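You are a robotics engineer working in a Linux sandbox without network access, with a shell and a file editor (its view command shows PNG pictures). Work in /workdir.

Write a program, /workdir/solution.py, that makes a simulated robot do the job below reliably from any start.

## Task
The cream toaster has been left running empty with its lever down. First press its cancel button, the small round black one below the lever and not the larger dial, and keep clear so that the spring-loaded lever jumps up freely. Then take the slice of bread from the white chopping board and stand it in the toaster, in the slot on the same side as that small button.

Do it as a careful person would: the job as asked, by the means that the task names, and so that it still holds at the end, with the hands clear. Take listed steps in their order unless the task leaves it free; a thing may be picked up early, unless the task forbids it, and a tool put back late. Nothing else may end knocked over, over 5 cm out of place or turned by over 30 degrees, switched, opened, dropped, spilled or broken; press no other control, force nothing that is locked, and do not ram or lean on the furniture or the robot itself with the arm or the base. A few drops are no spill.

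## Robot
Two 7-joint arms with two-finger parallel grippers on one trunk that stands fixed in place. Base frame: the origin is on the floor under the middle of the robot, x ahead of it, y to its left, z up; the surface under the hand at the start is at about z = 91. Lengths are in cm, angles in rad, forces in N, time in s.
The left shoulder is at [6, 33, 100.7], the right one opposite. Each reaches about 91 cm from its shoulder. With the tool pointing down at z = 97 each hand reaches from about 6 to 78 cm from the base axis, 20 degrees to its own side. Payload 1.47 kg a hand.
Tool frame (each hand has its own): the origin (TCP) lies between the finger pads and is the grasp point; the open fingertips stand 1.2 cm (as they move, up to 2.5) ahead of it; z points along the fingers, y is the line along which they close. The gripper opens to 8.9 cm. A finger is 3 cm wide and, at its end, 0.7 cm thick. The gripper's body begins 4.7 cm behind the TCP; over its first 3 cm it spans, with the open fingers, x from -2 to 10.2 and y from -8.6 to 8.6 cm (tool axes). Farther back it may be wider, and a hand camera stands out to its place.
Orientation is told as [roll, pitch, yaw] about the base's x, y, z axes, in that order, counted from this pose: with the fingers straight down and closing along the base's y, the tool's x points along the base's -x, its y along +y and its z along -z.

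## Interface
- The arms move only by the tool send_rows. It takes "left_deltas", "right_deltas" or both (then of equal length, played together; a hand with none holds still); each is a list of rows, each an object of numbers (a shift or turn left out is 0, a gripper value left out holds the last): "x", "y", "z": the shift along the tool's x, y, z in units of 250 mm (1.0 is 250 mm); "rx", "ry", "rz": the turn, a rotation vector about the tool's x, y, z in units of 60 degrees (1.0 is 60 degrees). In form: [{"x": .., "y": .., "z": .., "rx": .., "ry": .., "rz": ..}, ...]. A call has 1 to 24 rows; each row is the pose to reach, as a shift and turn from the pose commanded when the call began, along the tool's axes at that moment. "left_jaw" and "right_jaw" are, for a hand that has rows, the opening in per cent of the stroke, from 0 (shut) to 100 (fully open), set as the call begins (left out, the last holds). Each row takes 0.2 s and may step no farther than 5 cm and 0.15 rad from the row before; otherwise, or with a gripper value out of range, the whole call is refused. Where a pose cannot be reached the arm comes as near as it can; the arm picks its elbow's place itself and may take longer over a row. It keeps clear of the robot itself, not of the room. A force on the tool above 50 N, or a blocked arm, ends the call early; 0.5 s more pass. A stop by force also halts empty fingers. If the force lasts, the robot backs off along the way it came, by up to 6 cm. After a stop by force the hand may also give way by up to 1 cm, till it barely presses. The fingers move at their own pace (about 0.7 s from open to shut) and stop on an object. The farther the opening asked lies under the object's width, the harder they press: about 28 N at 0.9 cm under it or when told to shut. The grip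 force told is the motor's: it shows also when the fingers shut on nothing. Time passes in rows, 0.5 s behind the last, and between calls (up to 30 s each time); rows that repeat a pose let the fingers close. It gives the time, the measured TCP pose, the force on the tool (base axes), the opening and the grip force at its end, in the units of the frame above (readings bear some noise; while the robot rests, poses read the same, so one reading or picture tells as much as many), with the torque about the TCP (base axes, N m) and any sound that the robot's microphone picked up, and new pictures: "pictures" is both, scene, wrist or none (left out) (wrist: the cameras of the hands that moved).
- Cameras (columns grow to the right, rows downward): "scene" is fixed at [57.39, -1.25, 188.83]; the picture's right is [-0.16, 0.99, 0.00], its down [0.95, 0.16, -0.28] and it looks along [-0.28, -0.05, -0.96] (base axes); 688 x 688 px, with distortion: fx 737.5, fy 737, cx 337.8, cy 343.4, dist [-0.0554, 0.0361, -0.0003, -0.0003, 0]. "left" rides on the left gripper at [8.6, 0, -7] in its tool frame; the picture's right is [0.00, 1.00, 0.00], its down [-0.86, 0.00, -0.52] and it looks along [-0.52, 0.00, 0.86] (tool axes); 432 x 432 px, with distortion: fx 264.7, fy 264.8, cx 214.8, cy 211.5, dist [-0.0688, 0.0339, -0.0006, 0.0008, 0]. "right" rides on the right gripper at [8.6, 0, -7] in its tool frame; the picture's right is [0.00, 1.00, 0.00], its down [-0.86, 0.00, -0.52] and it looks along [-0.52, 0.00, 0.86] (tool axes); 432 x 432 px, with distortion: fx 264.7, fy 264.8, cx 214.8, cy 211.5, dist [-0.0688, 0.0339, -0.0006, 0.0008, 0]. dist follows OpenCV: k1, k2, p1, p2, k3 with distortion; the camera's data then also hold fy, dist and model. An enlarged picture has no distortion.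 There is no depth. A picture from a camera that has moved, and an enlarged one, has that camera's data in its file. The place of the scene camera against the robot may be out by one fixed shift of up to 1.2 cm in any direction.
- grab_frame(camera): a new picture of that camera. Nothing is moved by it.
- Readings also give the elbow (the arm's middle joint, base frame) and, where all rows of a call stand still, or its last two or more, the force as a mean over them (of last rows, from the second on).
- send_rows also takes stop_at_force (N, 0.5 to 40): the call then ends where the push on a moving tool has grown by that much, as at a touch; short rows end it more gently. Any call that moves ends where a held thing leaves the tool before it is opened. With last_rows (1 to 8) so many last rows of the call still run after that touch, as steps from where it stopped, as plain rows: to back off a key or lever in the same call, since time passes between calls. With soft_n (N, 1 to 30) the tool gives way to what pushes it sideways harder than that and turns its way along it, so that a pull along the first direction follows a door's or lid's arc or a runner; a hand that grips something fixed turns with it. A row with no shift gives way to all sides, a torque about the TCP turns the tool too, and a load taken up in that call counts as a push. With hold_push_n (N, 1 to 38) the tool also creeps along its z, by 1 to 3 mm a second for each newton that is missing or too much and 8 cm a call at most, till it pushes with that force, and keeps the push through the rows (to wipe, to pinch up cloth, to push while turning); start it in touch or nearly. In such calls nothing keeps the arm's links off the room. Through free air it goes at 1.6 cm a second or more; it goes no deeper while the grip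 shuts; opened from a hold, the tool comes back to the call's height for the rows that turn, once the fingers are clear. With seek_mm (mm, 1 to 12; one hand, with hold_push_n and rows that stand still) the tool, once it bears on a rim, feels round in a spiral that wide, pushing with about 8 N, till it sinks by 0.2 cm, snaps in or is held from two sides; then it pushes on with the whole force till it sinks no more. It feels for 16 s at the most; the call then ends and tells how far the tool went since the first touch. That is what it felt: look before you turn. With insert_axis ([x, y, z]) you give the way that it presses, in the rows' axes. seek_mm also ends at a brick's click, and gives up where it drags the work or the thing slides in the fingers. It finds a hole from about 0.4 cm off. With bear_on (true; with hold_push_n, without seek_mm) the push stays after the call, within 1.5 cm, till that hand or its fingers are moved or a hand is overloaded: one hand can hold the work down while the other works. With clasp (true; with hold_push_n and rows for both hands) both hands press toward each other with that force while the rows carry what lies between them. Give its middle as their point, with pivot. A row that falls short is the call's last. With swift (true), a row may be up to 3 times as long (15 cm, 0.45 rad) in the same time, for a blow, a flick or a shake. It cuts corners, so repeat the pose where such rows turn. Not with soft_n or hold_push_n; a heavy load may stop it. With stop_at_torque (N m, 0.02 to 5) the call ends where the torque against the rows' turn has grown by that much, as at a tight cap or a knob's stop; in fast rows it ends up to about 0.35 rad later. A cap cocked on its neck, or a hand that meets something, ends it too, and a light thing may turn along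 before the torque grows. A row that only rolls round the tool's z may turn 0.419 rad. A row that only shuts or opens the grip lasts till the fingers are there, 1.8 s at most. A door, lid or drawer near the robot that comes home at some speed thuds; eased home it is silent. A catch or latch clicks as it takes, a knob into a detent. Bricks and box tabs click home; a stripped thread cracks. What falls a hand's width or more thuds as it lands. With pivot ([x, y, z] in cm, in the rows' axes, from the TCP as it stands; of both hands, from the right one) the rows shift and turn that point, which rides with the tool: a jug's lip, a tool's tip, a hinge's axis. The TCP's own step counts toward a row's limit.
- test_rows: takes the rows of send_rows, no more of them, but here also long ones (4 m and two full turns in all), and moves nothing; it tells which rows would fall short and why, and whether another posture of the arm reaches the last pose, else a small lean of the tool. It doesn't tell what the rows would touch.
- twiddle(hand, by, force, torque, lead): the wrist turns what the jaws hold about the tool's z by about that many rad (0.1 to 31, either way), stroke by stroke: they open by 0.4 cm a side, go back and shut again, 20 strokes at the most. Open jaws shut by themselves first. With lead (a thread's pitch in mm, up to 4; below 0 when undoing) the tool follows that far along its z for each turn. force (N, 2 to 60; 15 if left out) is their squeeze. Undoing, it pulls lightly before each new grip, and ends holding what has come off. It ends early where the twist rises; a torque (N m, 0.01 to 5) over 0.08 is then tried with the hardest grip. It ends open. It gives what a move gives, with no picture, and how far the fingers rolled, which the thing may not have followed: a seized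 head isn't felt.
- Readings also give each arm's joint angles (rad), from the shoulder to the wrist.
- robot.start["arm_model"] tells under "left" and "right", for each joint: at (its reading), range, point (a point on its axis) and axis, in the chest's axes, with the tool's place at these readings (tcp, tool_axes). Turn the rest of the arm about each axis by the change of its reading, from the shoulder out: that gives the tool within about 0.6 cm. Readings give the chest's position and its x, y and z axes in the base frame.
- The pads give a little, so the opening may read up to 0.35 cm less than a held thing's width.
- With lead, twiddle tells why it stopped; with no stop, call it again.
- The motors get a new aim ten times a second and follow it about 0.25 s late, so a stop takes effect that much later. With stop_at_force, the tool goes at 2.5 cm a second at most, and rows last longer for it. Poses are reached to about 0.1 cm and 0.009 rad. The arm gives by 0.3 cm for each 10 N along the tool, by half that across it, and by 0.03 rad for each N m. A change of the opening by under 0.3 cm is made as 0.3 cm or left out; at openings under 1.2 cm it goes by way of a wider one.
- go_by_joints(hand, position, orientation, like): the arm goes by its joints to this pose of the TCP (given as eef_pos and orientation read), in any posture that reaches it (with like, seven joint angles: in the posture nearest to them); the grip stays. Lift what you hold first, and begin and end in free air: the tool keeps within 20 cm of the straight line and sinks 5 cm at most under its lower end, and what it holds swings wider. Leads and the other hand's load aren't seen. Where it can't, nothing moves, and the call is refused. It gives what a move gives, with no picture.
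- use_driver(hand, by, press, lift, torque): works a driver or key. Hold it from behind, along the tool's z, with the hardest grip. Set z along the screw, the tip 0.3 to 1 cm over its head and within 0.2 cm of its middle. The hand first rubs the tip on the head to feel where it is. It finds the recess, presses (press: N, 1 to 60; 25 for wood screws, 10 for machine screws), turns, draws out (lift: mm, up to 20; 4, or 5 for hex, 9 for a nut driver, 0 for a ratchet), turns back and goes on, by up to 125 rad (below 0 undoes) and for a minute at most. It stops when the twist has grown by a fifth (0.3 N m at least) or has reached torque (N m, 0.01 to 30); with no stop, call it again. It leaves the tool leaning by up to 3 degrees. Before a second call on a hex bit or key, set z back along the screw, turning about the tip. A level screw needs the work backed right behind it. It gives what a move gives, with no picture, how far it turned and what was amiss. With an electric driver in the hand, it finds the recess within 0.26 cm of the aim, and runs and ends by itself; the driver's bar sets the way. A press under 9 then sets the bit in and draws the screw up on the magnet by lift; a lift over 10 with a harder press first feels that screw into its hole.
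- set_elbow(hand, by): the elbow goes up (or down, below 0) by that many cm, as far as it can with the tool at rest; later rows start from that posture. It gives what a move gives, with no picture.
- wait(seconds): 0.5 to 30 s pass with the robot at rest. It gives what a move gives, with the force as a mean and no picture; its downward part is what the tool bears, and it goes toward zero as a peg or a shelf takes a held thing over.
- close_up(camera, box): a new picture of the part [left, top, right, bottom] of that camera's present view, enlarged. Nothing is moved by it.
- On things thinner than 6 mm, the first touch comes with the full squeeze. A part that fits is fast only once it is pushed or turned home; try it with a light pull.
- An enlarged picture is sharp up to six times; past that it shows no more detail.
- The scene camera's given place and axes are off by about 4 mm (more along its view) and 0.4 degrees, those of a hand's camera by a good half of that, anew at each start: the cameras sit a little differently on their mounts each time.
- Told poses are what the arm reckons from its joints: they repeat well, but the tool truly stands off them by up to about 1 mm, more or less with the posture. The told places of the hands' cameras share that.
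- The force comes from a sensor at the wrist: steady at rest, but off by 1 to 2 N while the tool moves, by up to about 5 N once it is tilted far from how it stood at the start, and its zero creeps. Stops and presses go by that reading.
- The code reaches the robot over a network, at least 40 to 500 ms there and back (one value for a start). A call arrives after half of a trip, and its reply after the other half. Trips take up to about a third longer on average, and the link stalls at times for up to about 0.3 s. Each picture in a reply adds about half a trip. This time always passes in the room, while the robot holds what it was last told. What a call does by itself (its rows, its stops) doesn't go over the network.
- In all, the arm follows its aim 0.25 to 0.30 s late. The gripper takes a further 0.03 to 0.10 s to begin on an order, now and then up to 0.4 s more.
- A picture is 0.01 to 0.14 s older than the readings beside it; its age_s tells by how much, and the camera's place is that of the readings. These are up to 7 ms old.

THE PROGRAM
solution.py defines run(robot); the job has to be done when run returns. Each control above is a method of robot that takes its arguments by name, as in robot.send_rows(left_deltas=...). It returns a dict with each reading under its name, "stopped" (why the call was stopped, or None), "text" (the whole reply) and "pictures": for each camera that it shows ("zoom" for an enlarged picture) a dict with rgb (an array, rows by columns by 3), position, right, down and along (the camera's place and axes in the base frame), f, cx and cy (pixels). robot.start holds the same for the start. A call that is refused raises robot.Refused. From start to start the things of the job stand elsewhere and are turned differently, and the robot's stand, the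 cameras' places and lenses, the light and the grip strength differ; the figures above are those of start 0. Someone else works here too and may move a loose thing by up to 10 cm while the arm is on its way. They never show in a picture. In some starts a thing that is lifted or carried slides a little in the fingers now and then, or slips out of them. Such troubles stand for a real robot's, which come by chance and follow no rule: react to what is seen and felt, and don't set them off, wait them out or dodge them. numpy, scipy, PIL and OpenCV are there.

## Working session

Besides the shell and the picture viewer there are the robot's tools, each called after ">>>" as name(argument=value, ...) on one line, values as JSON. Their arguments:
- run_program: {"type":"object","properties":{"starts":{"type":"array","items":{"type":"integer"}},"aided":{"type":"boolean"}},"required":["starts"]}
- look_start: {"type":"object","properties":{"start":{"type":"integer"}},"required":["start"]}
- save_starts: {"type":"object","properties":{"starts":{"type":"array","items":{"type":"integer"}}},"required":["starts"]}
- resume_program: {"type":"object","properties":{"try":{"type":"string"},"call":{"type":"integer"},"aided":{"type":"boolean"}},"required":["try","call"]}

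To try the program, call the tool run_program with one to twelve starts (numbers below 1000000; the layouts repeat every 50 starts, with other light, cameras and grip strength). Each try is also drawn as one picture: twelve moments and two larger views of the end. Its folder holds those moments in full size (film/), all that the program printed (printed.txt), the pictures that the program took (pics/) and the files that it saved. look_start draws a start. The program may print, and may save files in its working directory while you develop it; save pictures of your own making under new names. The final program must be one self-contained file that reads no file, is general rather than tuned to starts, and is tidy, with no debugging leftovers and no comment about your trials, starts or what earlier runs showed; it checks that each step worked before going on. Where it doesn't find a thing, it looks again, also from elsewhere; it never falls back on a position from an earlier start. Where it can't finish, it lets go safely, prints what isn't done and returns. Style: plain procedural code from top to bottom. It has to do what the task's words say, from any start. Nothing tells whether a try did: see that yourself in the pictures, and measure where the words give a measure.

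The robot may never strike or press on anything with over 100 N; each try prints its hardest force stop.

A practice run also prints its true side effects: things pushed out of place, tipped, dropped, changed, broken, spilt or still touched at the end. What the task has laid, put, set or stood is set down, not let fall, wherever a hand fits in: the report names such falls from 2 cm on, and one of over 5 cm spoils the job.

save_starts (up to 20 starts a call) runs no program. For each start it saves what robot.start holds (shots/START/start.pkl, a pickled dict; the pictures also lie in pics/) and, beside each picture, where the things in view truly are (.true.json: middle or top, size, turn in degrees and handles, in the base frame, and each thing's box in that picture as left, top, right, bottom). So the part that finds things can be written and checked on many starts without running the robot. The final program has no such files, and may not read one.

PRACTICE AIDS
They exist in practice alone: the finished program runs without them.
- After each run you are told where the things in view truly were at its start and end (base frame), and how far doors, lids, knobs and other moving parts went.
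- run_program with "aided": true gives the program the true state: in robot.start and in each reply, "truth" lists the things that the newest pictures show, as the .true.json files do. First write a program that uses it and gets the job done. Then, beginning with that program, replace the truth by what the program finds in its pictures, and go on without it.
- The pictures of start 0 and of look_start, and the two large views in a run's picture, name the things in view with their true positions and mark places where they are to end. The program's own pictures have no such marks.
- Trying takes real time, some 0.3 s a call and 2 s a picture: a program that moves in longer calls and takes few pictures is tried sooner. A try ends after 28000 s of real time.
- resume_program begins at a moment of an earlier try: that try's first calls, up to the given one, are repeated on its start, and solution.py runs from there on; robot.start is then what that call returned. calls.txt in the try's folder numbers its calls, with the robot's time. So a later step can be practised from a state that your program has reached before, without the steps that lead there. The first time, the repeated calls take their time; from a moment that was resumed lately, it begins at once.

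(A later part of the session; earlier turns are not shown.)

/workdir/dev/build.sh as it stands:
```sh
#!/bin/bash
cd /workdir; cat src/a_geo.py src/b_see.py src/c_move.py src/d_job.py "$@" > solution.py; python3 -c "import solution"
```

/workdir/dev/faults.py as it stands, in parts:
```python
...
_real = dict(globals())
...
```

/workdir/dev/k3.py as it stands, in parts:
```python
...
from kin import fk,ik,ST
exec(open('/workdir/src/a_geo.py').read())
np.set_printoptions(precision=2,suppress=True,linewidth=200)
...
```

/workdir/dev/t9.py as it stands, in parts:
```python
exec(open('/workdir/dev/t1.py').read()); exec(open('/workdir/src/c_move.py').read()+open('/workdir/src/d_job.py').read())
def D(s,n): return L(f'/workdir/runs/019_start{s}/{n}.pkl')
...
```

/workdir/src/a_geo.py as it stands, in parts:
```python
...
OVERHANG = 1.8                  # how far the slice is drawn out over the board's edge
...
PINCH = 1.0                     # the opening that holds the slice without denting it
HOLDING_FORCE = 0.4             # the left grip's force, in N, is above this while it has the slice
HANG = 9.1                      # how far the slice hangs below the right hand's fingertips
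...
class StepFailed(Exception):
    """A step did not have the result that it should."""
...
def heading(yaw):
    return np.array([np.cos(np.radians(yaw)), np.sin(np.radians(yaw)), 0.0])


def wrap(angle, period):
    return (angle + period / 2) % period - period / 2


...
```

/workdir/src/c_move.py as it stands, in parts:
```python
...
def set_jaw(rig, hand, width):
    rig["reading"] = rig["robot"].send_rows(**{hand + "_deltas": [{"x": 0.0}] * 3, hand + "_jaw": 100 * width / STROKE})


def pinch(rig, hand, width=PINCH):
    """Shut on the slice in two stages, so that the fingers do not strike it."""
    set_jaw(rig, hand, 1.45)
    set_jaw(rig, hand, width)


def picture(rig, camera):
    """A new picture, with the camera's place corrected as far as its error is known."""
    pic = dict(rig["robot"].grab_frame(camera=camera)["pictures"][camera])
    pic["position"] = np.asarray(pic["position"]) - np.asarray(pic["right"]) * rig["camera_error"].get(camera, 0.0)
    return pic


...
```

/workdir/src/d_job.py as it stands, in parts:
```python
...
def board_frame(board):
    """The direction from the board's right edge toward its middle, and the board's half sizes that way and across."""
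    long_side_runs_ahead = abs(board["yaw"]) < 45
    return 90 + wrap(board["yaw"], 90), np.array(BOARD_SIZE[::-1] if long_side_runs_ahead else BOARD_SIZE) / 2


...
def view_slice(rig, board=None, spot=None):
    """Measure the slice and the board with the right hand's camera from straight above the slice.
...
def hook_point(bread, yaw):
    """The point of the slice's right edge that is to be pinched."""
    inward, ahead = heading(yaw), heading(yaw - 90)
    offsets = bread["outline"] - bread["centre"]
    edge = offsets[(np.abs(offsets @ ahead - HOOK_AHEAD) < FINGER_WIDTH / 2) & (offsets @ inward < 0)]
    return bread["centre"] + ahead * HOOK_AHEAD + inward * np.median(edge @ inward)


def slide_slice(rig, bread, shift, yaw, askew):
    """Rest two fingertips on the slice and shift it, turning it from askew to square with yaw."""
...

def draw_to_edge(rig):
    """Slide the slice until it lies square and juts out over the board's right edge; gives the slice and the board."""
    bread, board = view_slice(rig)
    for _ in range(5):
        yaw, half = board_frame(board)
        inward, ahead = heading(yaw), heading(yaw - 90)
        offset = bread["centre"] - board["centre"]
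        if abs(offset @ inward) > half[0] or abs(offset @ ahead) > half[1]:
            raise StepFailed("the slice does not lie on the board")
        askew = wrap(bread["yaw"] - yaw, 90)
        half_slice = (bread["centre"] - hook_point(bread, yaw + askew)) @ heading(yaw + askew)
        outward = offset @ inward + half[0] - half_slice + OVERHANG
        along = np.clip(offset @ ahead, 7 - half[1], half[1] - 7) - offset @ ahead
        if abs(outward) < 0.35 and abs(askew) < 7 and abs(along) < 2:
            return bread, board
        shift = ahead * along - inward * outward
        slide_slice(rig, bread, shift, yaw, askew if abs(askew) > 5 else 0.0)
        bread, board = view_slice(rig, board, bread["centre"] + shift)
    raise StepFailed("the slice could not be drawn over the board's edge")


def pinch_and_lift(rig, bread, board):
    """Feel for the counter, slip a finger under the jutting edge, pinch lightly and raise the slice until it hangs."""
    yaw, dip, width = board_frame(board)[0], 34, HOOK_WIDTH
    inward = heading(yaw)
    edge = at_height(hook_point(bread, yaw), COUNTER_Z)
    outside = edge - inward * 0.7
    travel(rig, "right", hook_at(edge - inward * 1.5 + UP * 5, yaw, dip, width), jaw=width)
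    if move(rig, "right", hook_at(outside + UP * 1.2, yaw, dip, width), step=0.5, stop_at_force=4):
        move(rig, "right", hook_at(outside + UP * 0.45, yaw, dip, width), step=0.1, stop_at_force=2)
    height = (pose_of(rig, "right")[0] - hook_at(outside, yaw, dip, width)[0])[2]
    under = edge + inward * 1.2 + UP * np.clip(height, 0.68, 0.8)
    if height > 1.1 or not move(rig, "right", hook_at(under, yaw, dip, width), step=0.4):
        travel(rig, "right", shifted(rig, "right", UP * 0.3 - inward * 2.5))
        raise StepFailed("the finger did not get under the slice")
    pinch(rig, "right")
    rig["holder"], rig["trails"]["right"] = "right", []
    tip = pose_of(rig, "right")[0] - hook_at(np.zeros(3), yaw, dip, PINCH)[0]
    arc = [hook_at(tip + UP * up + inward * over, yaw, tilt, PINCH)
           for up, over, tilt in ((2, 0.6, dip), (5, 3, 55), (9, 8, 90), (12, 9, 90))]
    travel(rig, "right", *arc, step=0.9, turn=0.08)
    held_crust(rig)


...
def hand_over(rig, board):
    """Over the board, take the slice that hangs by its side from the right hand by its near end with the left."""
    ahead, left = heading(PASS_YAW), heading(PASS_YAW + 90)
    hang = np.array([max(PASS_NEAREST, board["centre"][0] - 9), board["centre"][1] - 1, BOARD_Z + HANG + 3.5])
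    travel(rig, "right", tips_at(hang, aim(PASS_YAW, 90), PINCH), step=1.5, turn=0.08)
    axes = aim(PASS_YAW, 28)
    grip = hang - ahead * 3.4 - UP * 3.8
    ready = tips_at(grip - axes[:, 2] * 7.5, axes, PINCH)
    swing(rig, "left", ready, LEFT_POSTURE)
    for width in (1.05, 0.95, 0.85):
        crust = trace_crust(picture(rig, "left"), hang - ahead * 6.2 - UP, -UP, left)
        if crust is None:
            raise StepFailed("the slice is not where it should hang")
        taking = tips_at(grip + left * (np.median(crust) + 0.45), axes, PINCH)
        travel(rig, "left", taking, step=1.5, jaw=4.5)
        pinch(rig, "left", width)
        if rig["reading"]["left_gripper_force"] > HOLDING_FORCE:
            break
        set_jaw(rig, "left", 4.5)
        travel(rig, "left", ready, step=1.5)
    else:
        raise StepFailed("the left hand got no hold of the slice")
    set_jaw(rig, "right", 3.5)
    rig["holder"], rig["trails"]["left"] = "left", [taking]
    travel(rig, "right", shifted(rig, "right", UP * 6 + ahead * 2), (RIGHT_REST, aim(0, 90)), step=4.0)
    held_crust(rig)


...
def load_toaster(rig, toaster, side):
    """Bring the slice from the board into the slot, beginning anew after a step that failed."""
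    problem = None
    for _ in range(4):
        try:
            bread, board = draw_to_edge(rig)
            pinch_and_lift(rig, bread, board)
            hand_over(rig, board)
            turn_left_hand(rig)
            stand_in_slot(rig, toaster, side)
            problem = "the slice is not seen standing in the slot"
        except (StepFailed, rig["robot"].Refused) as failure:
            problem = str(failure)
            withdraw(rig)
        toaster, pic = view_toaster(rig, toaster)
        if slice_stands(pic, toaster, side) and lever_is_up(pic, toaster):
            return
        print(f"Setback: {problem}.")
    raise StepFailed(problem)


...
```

>>> run_program(starts=[1,4,19,20,30,38,39,36], aided=true)

```text
start 1: the program ran to its end; ended at 299 s after 132 calls; force stops 0; side effects: none; picture: runs/036_start1/film.png
truly, at the start (base frame, cm): toaster cancel button middle [44.5, 18.0, 94.8], slid to -0.0 (shut 0.0, open 0.2); slice of bread middle [39.6, -18.5, 92.6]; left toaster slot top [58.2, 17.8, 95.5], turned 0.0 degrees; toaster browning dial middle [44.2, 12.0, 94.8], turned to 100.0 degrees (shut 0.0, open 250.0); toaster middle [58.2, 15.0, 100.5], turned -90.0 degrees; toaster lever middle [55.1, 15.0, 96.1], slid to 7.52 (shut 0.0, open 7.6); chopping board middle [49.5, -18.5, 91.4], turned 87.0 degrees
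truly, at the end (base frame, cm): toaster cancel button middle [44.5, 18.0, 94.8], slid to -0.0 (shut 0.0, open 0.2); slice of bread middle [40.8, -26.8, 92.6]; left toaster slot top [58.2, 17.8, 103.0], turned 0.0 degrees; chopping board middle [49.5, -18.5, 91.4], turned 87.0 degrees; toaster lever middle [55.1, 15.0, 103.6], slid to -0.0 (shut 0.0, open 7.6); toaster browning dial middle [44.1, 12.0, 94.8], turned to 100.0 degrees (shut 0.0, open 250.0); toaster middle [58.2, 15.0, 100.5], turned -90.0 degrees
truly, parts that move: toaster cancel button slides from 0 (shut) to 2 (open) mm: -0 at the start, -0 to -0 on the way, -0 at the end; toaster browning dial turns from 0 (shut) to 250 (open) degrees: 100 at the start, 100 to 100 on the way, 100 at the end; toaster lever slides from 0 (shut) to 76 (open) mm: 75.2 at the start, -0 to 75.2 on the way, -0 at the end
V0 half 4.8 push 0.6 [1.0 w0.99 g1.0] | d0.65 w0.97 g0.6 
V1 half 4.9 push 1.3 [1.6 w0.64 g2.5] | d0.78 w0.6 g1.6 
V2 half 4.8 push 1.1 [1.6 w0.99 g0.8] | d-6.94 w0.97 g0.0 MISS
V2 half 4.8 push 1.3 [1.7 w0.97 g0.1] | d-6.99 w0.92 g0.0 MISS
V1 half 4.7 push 0.8 [1.3 w0.6 g2.6] | d1.17 w0.55 g2.1

start 4: the program ran to its end; ended at 257 s after 132 calls; force stops 0; side effects: none; picture: runs/036_start4/film.png
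truly, at the start (base frame, cm): toaster cancel button middle [44.5, 18.0, 94.8], slid to -0.0 (shut 0.0, open 0.2); slice of bread middle [42.3, -18.5, 92.6]; left toaster slot top [58.2, 17.8, 95.5], turned 0.0 degrees; chopping board middle [52.2, -18.5, 91.4], turned 87.0 degrees; toaster browning dial middle [44.2, 12.0, 94.8], turned to 100.0 degrees (shut 0.0, open 250.0); toaster middle [58.2, 15.0, 100.5], turned -90.0 degrees; toaster lever middle [55.1, 15.0, 96.1], slid to 7.52 (shut 0.0, open 7.6)
truly, at the end (base frame, cm): toaster cancel button middle [44.5, 18.0, 94.8], slid to -0.0 (shut 0.0, open 0.2); slice of bread middle [42.4, -26.4, 92.6]; left toaster slot top [58.2, 17.8, 103.0], turned 0.0 degrees; chopping board middle [52.2, -18.5, 91.4], turned 87.0 degrees; toaster lever middle [55.1, 15.0, 103.6], slid to -0.0 (shut 0.0, open 7.6); toaster browning dial middle [44.1, 12.0, 94.8], turned to 100.0 degrees (shut 0.0, open 250.0); toaster middle [58.2, 15.0, 100.5], turned -90.0 degrees
truly, parts that move: toaster cancel button slides from 0 (shut) to 2 (open) mm: -0 at the start, -0 to -0 on the way, -0 at the end; toaster browning dial turns from 0 (shut) to 250 (open) degrees: 100 at the start, 100 to 100 on the way, 100 at the end; toaster lever slides from 0 (shut) to 76 (open) mm: 75.2 at the start, -0 to 75.2 on the way, -0 at the end
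V0 half 4.8 push 0.7 [1.0 w1.05 g0.7] | d0.48 w0.99 g1.0 
V1 half 4.8 push 1.1 [1.5 w0.99 g0.9] | d0.54 w0.99 g0.6 
V2 half 4.9 push 2.1 [2.2 w0.99 g1.0] | d0.30 w0.96 g0.5 
V2 half 4.9 push 1.8 [1.9 w0.65 g2.5] | d0.70 w0.59 g1.8 
V1 half 4.7 push 1.0 [1.2 w0.96 g0.6] | d-7.06 w0.96 g0.1 MISS

start 19: the program ran to its end; ended at 273 s after 132 calls; force stops 0; side effects: none; picture: runs/036_start19/film.png
truly, at the start (base frame, cm): toaster cancel button middle [49.5, 13.0, 94.8], slid to -0.0 (shut 0.0, open 0.2); slice of bread middle [52.6, -17.4, 92.6]; toaster browning dial middle [49.2, 7.0, 94.8], turned to 100.0 degrees (shut 0.0, open 250.0); toaster middle [63.2, 10.0, 100.5], turned -90.0 degrees; toaster lever middle [60.1, 10.0, 96.1], slid to 7.52 (shut 0.0, open 7.6); chopping board middle [62.5, -17.4, 91.4], turned 87.0 degrees
truly, at the end (base frame, cm): toaster cancel button middle [49.5, 13.0, 94.8], slid to -0.0 (shut 0.0, open 0.2); slice of bread middle [53.3, -25.2, 92.6]; left toaster slot top [63.2, 12.8, 103.0], turned 0.0 degrees; chopping board middle [62.5, -17.4, 91.4], turned 87.0 degrees; toaster lever middle [60.1, 10.0, 103.6], slid to -0.0 (shut 0.0, open 7.6); toaster browning dial middle [49.1, 7.0, 94.8], turned to 100.0 degrees (shut 0.0, open 250.0); toaster middle [63.2, 10.0, 100.5], turned -90.0 degrees
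truly, parts that move: toaster cancel button slides from 0 (shut) to 2 (open) mm: -0 at the start, -0 to -0 on the way, -0 at the end; toaster browning dial turns from 0 (shut) to 250 (open) degrees: 100 at the start, 100 to 100 on the way, 100 at the end; toaster lever slides from 0 (shut) to 76 (open) mm: 75.2 at the start, -0 to 75.2 on the way, -0 at the end
V0 half 4.9 push 0.9 [1.2 w0.96 g1.1] | d0.81 w0.96 g0.7 
V1 half 4.9 push 1.2 [1.5 w0.96 g0.9] | d0.92 w0.96 g0.5 
V2 half 4.9 push 1.5 [1.9 w1.04 g1.0] | d0.80 w1.0 g0.1 
V2 half 5.0 push 1.5 [1.8 w1.04 g0.7] | d0.90 w1.0 g0.4 
V1 half 4.8 push 1.1 [1.5 w1.0 g1.2] | d0.84 w1.0 g0.1

start 20: the program ran to its end; ended at 272 s after 132 calls; force stops 0; side effects: none; picture: runs/036_start20/film.png
truly, at the start (base frame, cm): toaster cancel button middle [49.5, 18.0, 94.8], slid to -0.0 (shut 0.0, open 0.2); slice of bread middle [39.9, -18.5, 92.6]; left toaster slot top [63.2, 17.8, 95.5], turned 0.0 degrees; toaster browning dial middle [49.2, 12.0, 94.8], turned to 100.0 degrees (shut 0.0, open 250.0); chopping board middle [49.8, -18.5, 91.4], turned 87.0 degrees; toaster lever middle [60.1, 15.0, 96.1], slid to 7.52 (shut 0.0, open 7.6); toaster middle [63.2, 15.0, 100.5], turned -90.0 degrees
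truly, at the end (base frame, cm): toaster cancel button middle [49.5, 18.0, 94.8], slid to -0.0 (shut 0.0, open 0.2); slice of bread middle [40.4, -26.4, 92.6]; left toaster slot top [63.2, 17.8, 103.0], turned 0.0 degrees; chopping board middle [49.8, -18.5, 91.4], turned 87.0 degrees; toaster lever middle [60.1, 15.0, 103.6], slid to -0.0 (shut 0.0, open 7.6); toaster browning dial middle [49.1, 12.0, 94.8], turned to 100.0 degrees (shut 0.0, open 250.0); toaster middle [63.2, 15.0, 100.5], turned -90.0 degrees
truly, parts that move: toaster cancel button slides from 0 (shut) to 2 (open) mm: -0 at the start, -0 to -0 on the way, -0 at the end; toaster browning dial turns from 0 (shut) to 250 (open) degrees: 100 at the start, 100 to 100 on the way, 100 at the end; toaster lever slides from 0 (shut) to 76 (open) mm: 75.2 at the start, -0 to 75.2 on the way, -0 at the end
V0 half 4.9 push 0.8 [1.1 w1.04 g1.0] | d0.67 w1.0 g0.5 
V1 half 4.9 push 1.1 [1.5 w1.0 g1.4] | d0.64 w0.96 g0.4 
V2 half 4.9 push 1.5 [1.9 w1.0 g0.6] | d0.69 w1.0 g1.3 
V2 half 4.9 push 1.5 [1.9 w1.04 g0.9] | d0.80 w1.0 g0.8 
V1 half 4.9 push 1.0 [1.5 w0.96 g0.6] | d0.84 w0.96 g0.6

start 30: the program ran to its end; ended at 258 s after 132 calls; force stops 0; side effects: none; picture: runs/036_start30/film.png
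truly, at the start (base frame, cm): toaster cancel button middle [44.5, 13.0, 94.8], slid to -0.0 (shut 0.0, open 0.2); slice of bread middle [51.4, -23.5, 92.6]; left toaster slot top [58.2, 12.8, 95.5], turned 0.0 degrees; toaster browning dial middle [44.2, 7.0, 94.8], turned to 100.0 degrees (shut 0.0, open 250.0); toaster lever middle [55.1, 10.0, 96.1], slid to 7.52 (shut 0.0, open 7.6); toaster middle [58.2, 10.0, 100.5], turned -90.0 degrees; chopping board middle [61.3, -23.5, 91.4], turned 87.0 degrees
truly, at the end (base frame, cm): toaster cancel button middle [44.5, 13.0, 94.8], slid to -0.0 (shut 0.0, open 0.2); slice of bread middle [62.1, -32.4, 92.6]; left toaster slot top [58.2, 12.8, 103.0], turned 0.0 degrees; chopping board middle [61.4, -23.0, 91.4], turned 87.0 degrees; toaster lever middle [55.1, 10.0, 103.6], slid to -0.0 (shut 0.0, open 7.6); toaster browning dial middle [44.1, 7.0, 94.8], turned to 100.0 degrees (shut 0.0, open 250.0); toaster middle [58.2, 10.0, 100.5], turned -90.0 degrees
truly, parts that move: toaster cancel button slides from 0 (shut) to 2 (open) mm: -0 at the start, -0 to -0 on the way, -0 at the end; toaster browning dial turns from 0 (shut) to 250 (open) degrees: 100 at the start, 100 to 100 on the way, 100 at the end; toaster lever slides from 0 (shut) to 76 (open) mm: 75.2 at the start, -0 to 75.2 on the way, -0 at the end; island chest top drawer slides from 0 (shut) to 440 (open) mm: 0 at the start, 0 to 0 on the way, 0 at the end
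V0 half 4.9 push 0.7 [1.0 w0.75 g2.0] | d0.81 w0.75 g0.8 
V1 half 4.8 push 1.2 [1.4 w0.95 g0.7] | d0.74 w0.92 g0.3 
V2 half 4.8 push 2.0 [2.1 w0.92 g0.5] | d-6.98 w0.88 g0.1 MISS
V2 half 4.8 push 2.9 [2.9 w0.95 g0.0] | d-6.89 w0.95 g0.1 MISS
V1 half 4.8 push 0.9 [1.3 w0.99 g0.6] | d-7.01 w0.99 g0.1 MISS

start 38: the program ran to its end; ended at 304 s after 132 calls; force stops 0; side effects: none; picture: runs/036_start38/film.png
truly, at the start (base frame, cm): toaster cancel button middle [44.5, 23.0, 94.8], slid to -0.0 (shut 0.0, open 0.2); slice of bread middle [32.5, -13.5, 92.6]; chopping board middle [42.4, -13.5, 91.4], turned 87.0 degrees; toaster browning dial middle [44.2, 17.0, 94.8], turned to 100.0 degrees (shut 0.0, open 250.0); toaster middle [58.2, 20.0, 100.5], turned -90.0 degrees; toaster lever middle [55.1, 20.0, 96.1], slid to 7.52 (shut 0.0, open 7.6)
truly, at the end (base frame, cm): toaster cancel button middle [44.5, 23.0, 94.8], slid to -0.0 (shut 0.0, open 0.2); slice of bread middle [38.4, -22.3, 92.6]; left toaster slot top [58.2, 22.8, 103.0], turned 0.0 degrees; chopping board middle [42.4, -13.5, 91.4], turned 87.0 degrees; toaster lever middle [55.1, 20.0, 103.6], slid to -0.0 (shut 0.0, open 7.6); toaster browning dial middle [44.1, 17.0, 94.8], turned to 100.0 degrees (shut 0.0, open 250.0); toaster middle [58.2, 20.0, 100.5], turned -90.0 degrees
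truly, parts that move: toaster cancel button slides from 0 (shut) to 2 (open) mm: -0 at the start, -0 to -0 on the way, -0 at the end; toaster browning dial turns from 0 (shut) to 250 (open) degrees: 100 at the start, 100 to 100 on the way, 100 at the end; toaster lever slides from 0 (shut) to 76 (open) mm: 75.2 at the start, -0 to 75.2 on the way, -0 at the end; island chest top drawer slides from 0 (shut) to 440 (open) mm: 0 at the start, 0 to 0 on the way, 0 at the end
V0 half 4.8 push 0.8 [1.1 w0.79 g1.5] | d0.70 w0.76 g0.8 
V1 half 4.7 push 1.0 [1.4 w1.04 g0.2] | d-7.07 w1.01 g0.0 MISS
V2 half 4.7 push 1.8 [2.0 w1.15 g0.1] | d-7.02 w0.95 g0.0 MISS
V2 half 4.7 push 1.3 [1.6 w1.01 g0.2] | d-7.03 w0.95 g0.1 MISS
V1 half 4.7 push 0.9 [1.2 w0.65 g2.1] | d1.23 w0.65 g1.6

start 39: the program ran to its end; ended at 285 s after 132 calls; force stops 0; side effects: none; picture: runs/036_start39/film.png
truly, at the start (base frame, cm): toaster cancel button middle [44.5, 18.0, 94.8], slid to -0.0 (shut 0.0, open 0.2); slice of bread middle [37.3, -18.5, 92.6]; left toaster slot top [58.2, 17.8, 95.5], turned 0.0 degrees; toaster browning dial middle [44.2, 12.0, 94.8], turned to 100.0 degrees (shut 0.0, open 250.0); chopping board middle [47.2, -18.5, 91.4], turned 87.0 degrees; toaster middle [58.2, 15.0, 100.5], turned -90.0 degrees; toaster lever middle [55.1, 15.0, 96.1], slid to 7.52 (shut 0.0, open 7.6)
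truly, at the end (base frame, cm): toaster cancel button middle [44.5, 18.0, 94.8], slid to -0.0 (shut 0.0, open 0.2); slice of bread middle [36.7, -27.0, 92.6]; left toaster slot top [58.2, 17.8, 103.0], turned 0.0 degrees; chopping board middle [47.2, -18.5, 91.4], turned 87.0 degrees; toaster lever middle [55.1, 15.0, 103.6], slid to -0.0 (shut 0.0, open 7.6); toaster browning dial middle [44.1, 12.0, 94.8], turned to 100.0 degrees (shut 0.0, open 250.0); toaster middle [58.2, 15.0, 100.5], turned -90.0 degrees
truly, parts that move: toaster cancel button slides from 0 (shut) to 2 (open) mm: -0 at the start, -0 to -0 on the way, -0 at the end; toaster browning dial turns from 0 (shut) to 250 (open) degrees: 100 at the start, 100 to 100 on the way, 100 at the end; toaster lever slides from 0 (shut) to 76 (open) mm: 75.2 at the start, -0 to 75.2 on the way, -0 at the end
V0 half 4.9 push 0.7 [1.0 w0.92 g1.1] | d0.81 w0.92 g0.9 
V1 half 4.9 push 0.9 [1.4 w0.65 g2.5] | d0.96 w0.59 g1.7 
V2 half 4.8 push 1.0 [1.5 w0.97 g0.0] | d-6.96 w0.92 g0.0 MISS
V2 half 4.8 push 1.1 [1.5 w0.97 g0.2] | d-6.94 w0.97 g0.0 MISS
V1 half 4.8 push 0.7 [1.0 w1.0 g0.5] | d-7.08 w1.0 g0.2 MISS

start 36: the program ran to its end; ended at 249 s after 132 calls; force stops 0; side effects: none; picture: runs/036_start36/film.png
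truly, at the start (base frame, cm): toaster cancel button middle [49.5, 18.0, 94.8], slid to -0.0 (shut 0.0, open 0.2); slice of bread middle [52.6, -23.5, 92.6]; left toaster slot top [63.2, 17.8, 95.5], turned 0.0 degrees; toaster browning dial middle [49.2, 12.0, 94.8], turned to 100.0 degrees (shut 0.0, open 250.0); toaster middle [63.2, 15.0, 100.5], turned -90.0 degrees; toaster lever middle [60.1, 15.0, 96.1], slid to 7.52 (shut 0.0, open 7.6)
truly, at the end (base frame, cm): toaster cancel button middle [49.5, 18.0, 94.8], slid to -0.0 (shut 0.0, open 0.2); slice of bread middle [53.9, -31.7, 92.6]; left toaster slot top [63.2, 17.8, 103.0], turned 0.0 degrees; chopping board middle [62.5, -23.5, 91.4], turned 87.0 degrees; toaster lever middle [60.1, 15.0, 103.6], slid to -0.0 (shut 0.0, open 7.6); toaster browning dial middle [49.1, 12.0, 94.8], turned to 100.0 degrees (shut 0.0, open 250.0); toaster middle [63.2, 15.0, 100.5], turned -90.0 degrees
truly, parts that move: toaster cancel button slides from 0 (shut) to 2 (open) mm: -0 at the start, -0 to -0 on the way, -0 at the end; toaster browning dial turns from 0 (shut) to 250 (open) degrees: 100 at the start, 100 to 100 on the way, 100 at the end; toaster lever slides from 0 (shut) to 76 (open) mm: 75.2 at the start, -0 to 75.2 on the way, -0 at the end; island chest second drawer slides from 0 (shut) to 440 (open) mm: 0 at the start, 0 to 0 on the way, 0 at the end
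V0 half 5.0 push 0.5 [0.8 w0.87 g1.2] | d1.11 w0.87 g0.6 
V1 half 5.0 push 0.9 [1.2 w0.87 g1.2] | d1.19 w0.84 g1.0 
V2 half 5.0 push 1.1 [1.4 w0.81 g2.1] | d1.52 w0.78 g1.5 
V2 half 4.9 push 1.0 [1.3 w0.99 g0.6] | d1.11 w0.99 g0.4 
V1 half 4.9 push 0.5 [0.9 w0.99 g0.5] | d1.04 w0.99 g0.8
```

```bash
cd /workdir; python3 - <<'EOF'
s=open('src/c_move.py').read()
old=s[s.index("def pinch(rig"):s.index("def picture(rig")]
new='''def pinch(rig, hand, width=PINCH):
    """Shut on the slice in two stages, so that the fingers do not strike it; tells whether they bear on it."""
    set_jaw(rig, hand, 1.45)
    set_jaw(rig, hand, width)
    return rig["reading"][hand + "_gripper_force"] > HOLDING_FORCE


'''
open('src/c_move.py','w').write(s.replace(old,new))

s=open('src/a_geo.py').read()
s=s.replace("# the left grip's force, in N, is above this while it has the slice","# the grip force, in N, is above this while a hand has the slice")
open('src/a_geo.py','w').write(s)

s=open('src/d_job.py').read()
old=s[s.index("def draw_to_edge(rig):"):s.index("def pinch_and_lift(")]
new='''def draw_to_edge(rig, fresh_edge):
    """Slide the slice until it lies square and juts out over the board's right edge; gives the slice and the board.

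    An edge that has been pinched is left thinner; for a fresh edge the slice is first given a quarter turn.
    """
    bread, board = view_slice(rig)
    for _ in range(6):
        yaw, half = board_frame(board)
        inward, ahead = heading(yaw), heading(yaw - 90)
        offset = bread["centre"] - board["centre"]
        if abs(offset @ inward) > half[0] or abs(offset @ ahead) > half[1]:
            raise StepFailed("the slice does not lie on the board")
        askew = wrap(bread["yaw"] - yaw, 90)
        half_slice = (bread["centre"] - hook_point(bread, yaw + askew)) @ heading(yaw + askew)
        outward = offset @ inward + half[0] - half_slice + OVERHANG
        along = np.clip(offset @ ahead, 7 - half[1], half[1] - 7) - offset @ ahead
        if fresh_edge:
            shift, fresh_edge = ahead * along - inward * (outward - 5), False
            slide_slice(rig, bread, shift, yaw - 45, 90)
        elif abs(outward) < 0.35 and abs(askew) < 7 and abs(along) < 2:
            return bread, board
        else:
            shift = ahead * along - inward * outward
            slide_slice(rig, bread, shift, yaw, askew if abs(askew) > 5 else 0.0)
        bread, board = view_slice(rig, board, bread["centre"] + shift)
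    raise StepFailed("the slice could not be drawn over the board's edge")


'''
s=s.replace(old,new)
s=s.replace('''    pinch(rig, "right")
    rig["holder"], rig["trails"]["right"] = "right", []
''','''    rig["holder"], rig["trails"]["right"] = "right", []
    if not pinch(rig, "right"):
        raise StepFailed("the right hand got no hold of the slice")
''')
s=s.replace('''        pinch(rig, "left", width)
        if rig["reading"]["left_gripper_force"] > HOLDING_FORCE:
            break
''','''        if pinch(rig, "left", width):
            break
''')
s=s.replace('''    for _ in range(4):
        try:
            bread, board = draw_to_edge(rig)
''','''    for attempt in range(4):
        try:
            bread, board = draw_to_edge(rig, fresh_edge=attempt > 0)
''')
open('src/d_job.py','w').write(s)
EOF
cat dev/mkfaults.py dev/faults_body.py
```

```text
import sys,pickle
F={}
for a in sys.argv[1:]:
    s,f=a.split('='); F[tuple(float(x) for x in pickle.load(open(f'/workdir/shots/{s}/start.pkl','rb'))['left_eef_pos'])]=f
open('/workdir/dev/faults.py','w').write('\n\n_FAULTS = %r\n'%F+open('/workdir/dev/faults_body.py').read())
print(F)
_real = dict(globals())
_once = set()
def _first(tag):
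    if tag in _once: return False
    _once.add(tag); return True
def _after(name, fn):
    f = _real[name]
    def g(*a, **k):
        out = f(*a, **k)
        if _first(name): 
            print("FAULT after", name); r = fn(out, *a)
            if r is not None: return r[0]
        return out
    globals()[name] = g
def _fail(out, *a): raise StepFailed("injected")
def _drop(hand):
    def fn(out, rig, *a): set_jaw(rig, hand, 3.0); set_jaw(rig, hand, PINCH)
    return fn
def _displace(shift, turn):
    def fn(out, rig, *a):
        bread, board = _real["view_slice"](rig)
        y = board_frame(board)[0]
        _real["slide_slice"](rig, bread, np.array(shift, float), y + turn, -turn)
        if _stale: return [(bread, board)]
        return [_real["view_slice"](rig)]
    return fn
_stale = False
def run(robot):
    global _stale
    key = min(_FAULTS, key=lambda k: np.linalg.norm(np.array(k) - robot.start["left_eef_pos"])); fault = _FAULTS[key]
    print("fault:", fault)
    if fault == "fail_lift": _after("pinch_and_lift", _fail)
    if fault == "fail_hang":
        f = _real["swing"]
        def g(rig, hand, *a):
            f(rig, hand, *a)
            if hand == "left" and _first("s"): raise StepFailed("injected")
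        globals()["swing"] = g
    if fault == "drop_hang":
        f = _real["swing"]
        def g(rig, hand, *a):
            f(rig, hand, *a)
            if hand == "left" and _first("s"): set_jaw(rig, "right", 3.0); set_jaw(rig, "right", PINCH)
        globals()["swing"] = g
    if fault == "fail_passed": _after("hand_over", _fail)
    if fault == "drop_passed": _after("hand_over", _drop("left"))
    if fault == "drop_lift": _after("pinch_and_lift", _drop("right"))
    if fault == "drop_turned": _after("turn_left_hand", _drop("left"))
    if fault == "fail_turned": _after("turn_left_hand", _fail)
    if fault == "fail_dipped": _after("enter_slot", _fail)
    if fault == "turn30": _after("view_slice", _displace((6, 0, 0), 30))
    if fault == "turn-40": _after("view_slice", _displace((5, 1, 0), -40))
    if fault == "stale": _stale = True; _after("view_slice", _displace((8, 4, 0), 0))
    if fault == "nopress":
        f = _real["press_button"]
        globals()["press_button"] = lambda *a: None if _first("p") else f(*a)
    if fault == "noscene":
        f = _real["picture"]
        def g(rig, cam):
            pic = f(rig, cam)
            if cam == "scene": pic["rgb"] = pic["rgb"] * 0 + 20
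            return pic
        globals()["picture"] = g
    _real["run"](robot)
```

```bash
cd /workdir; python3 - <<'EOF'
s=open('dev/faults_body.py').read()
s=s.replace('''    if fault == "fail_hang":''','''    if fault.startswith("lift"):
        f = _real["pinch_and_lift"]; left = [int(fault[4])]
        def g(rig, *a):
            f(rig, *a)
            if left[0]:
                left[0] -= 1
                if fault.endswith("d"): set_jaw(rig, "right", 3.0); set_jaw(rig, "right", PINCH)
                raise StepFailed("injected")
        globals()["pinch_and_lift"] = g
    if fault == "fail_hang":''')
open('dev/faults_body.py','w').write(s)
EOF
python3 dev/mkfaults.py 1=lift1 38=lift1 19=lift1 30=fail_dipped 4=lift2 36=lift2 39=lift2d 20=lift3 32=lift3 16=lift1d 31=lift3 11=fail_passed; dev/build.sh dev/debug.py dev/faults.py && echo ok; rm -f log.txt
```

```text
{(33.37, 20.43, 119.84): 'lift1', (28.85, 26.44, 125.55): 'lift1', (35.02, 17.6, 123.34): 'lift1', (34.63, 18.25, 117.32): 'fail_dipped', (33.6, 20.2, 124.76): 'lift2', (35.51, 16.48, 125.08): 'lift2', (32.64, 21.67, 122.89): 'lift2d', (33.33, 20.6, 121.55): 'lift3', (35.93, 15.58, 119.7): 'lift3', (29.16, 13.32, 126.82): 'lift1d', (36.7, 13.43, 120.71): 'lift3', (34.49, 18.49, 120.55): 'fail_passed'}
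ok
```

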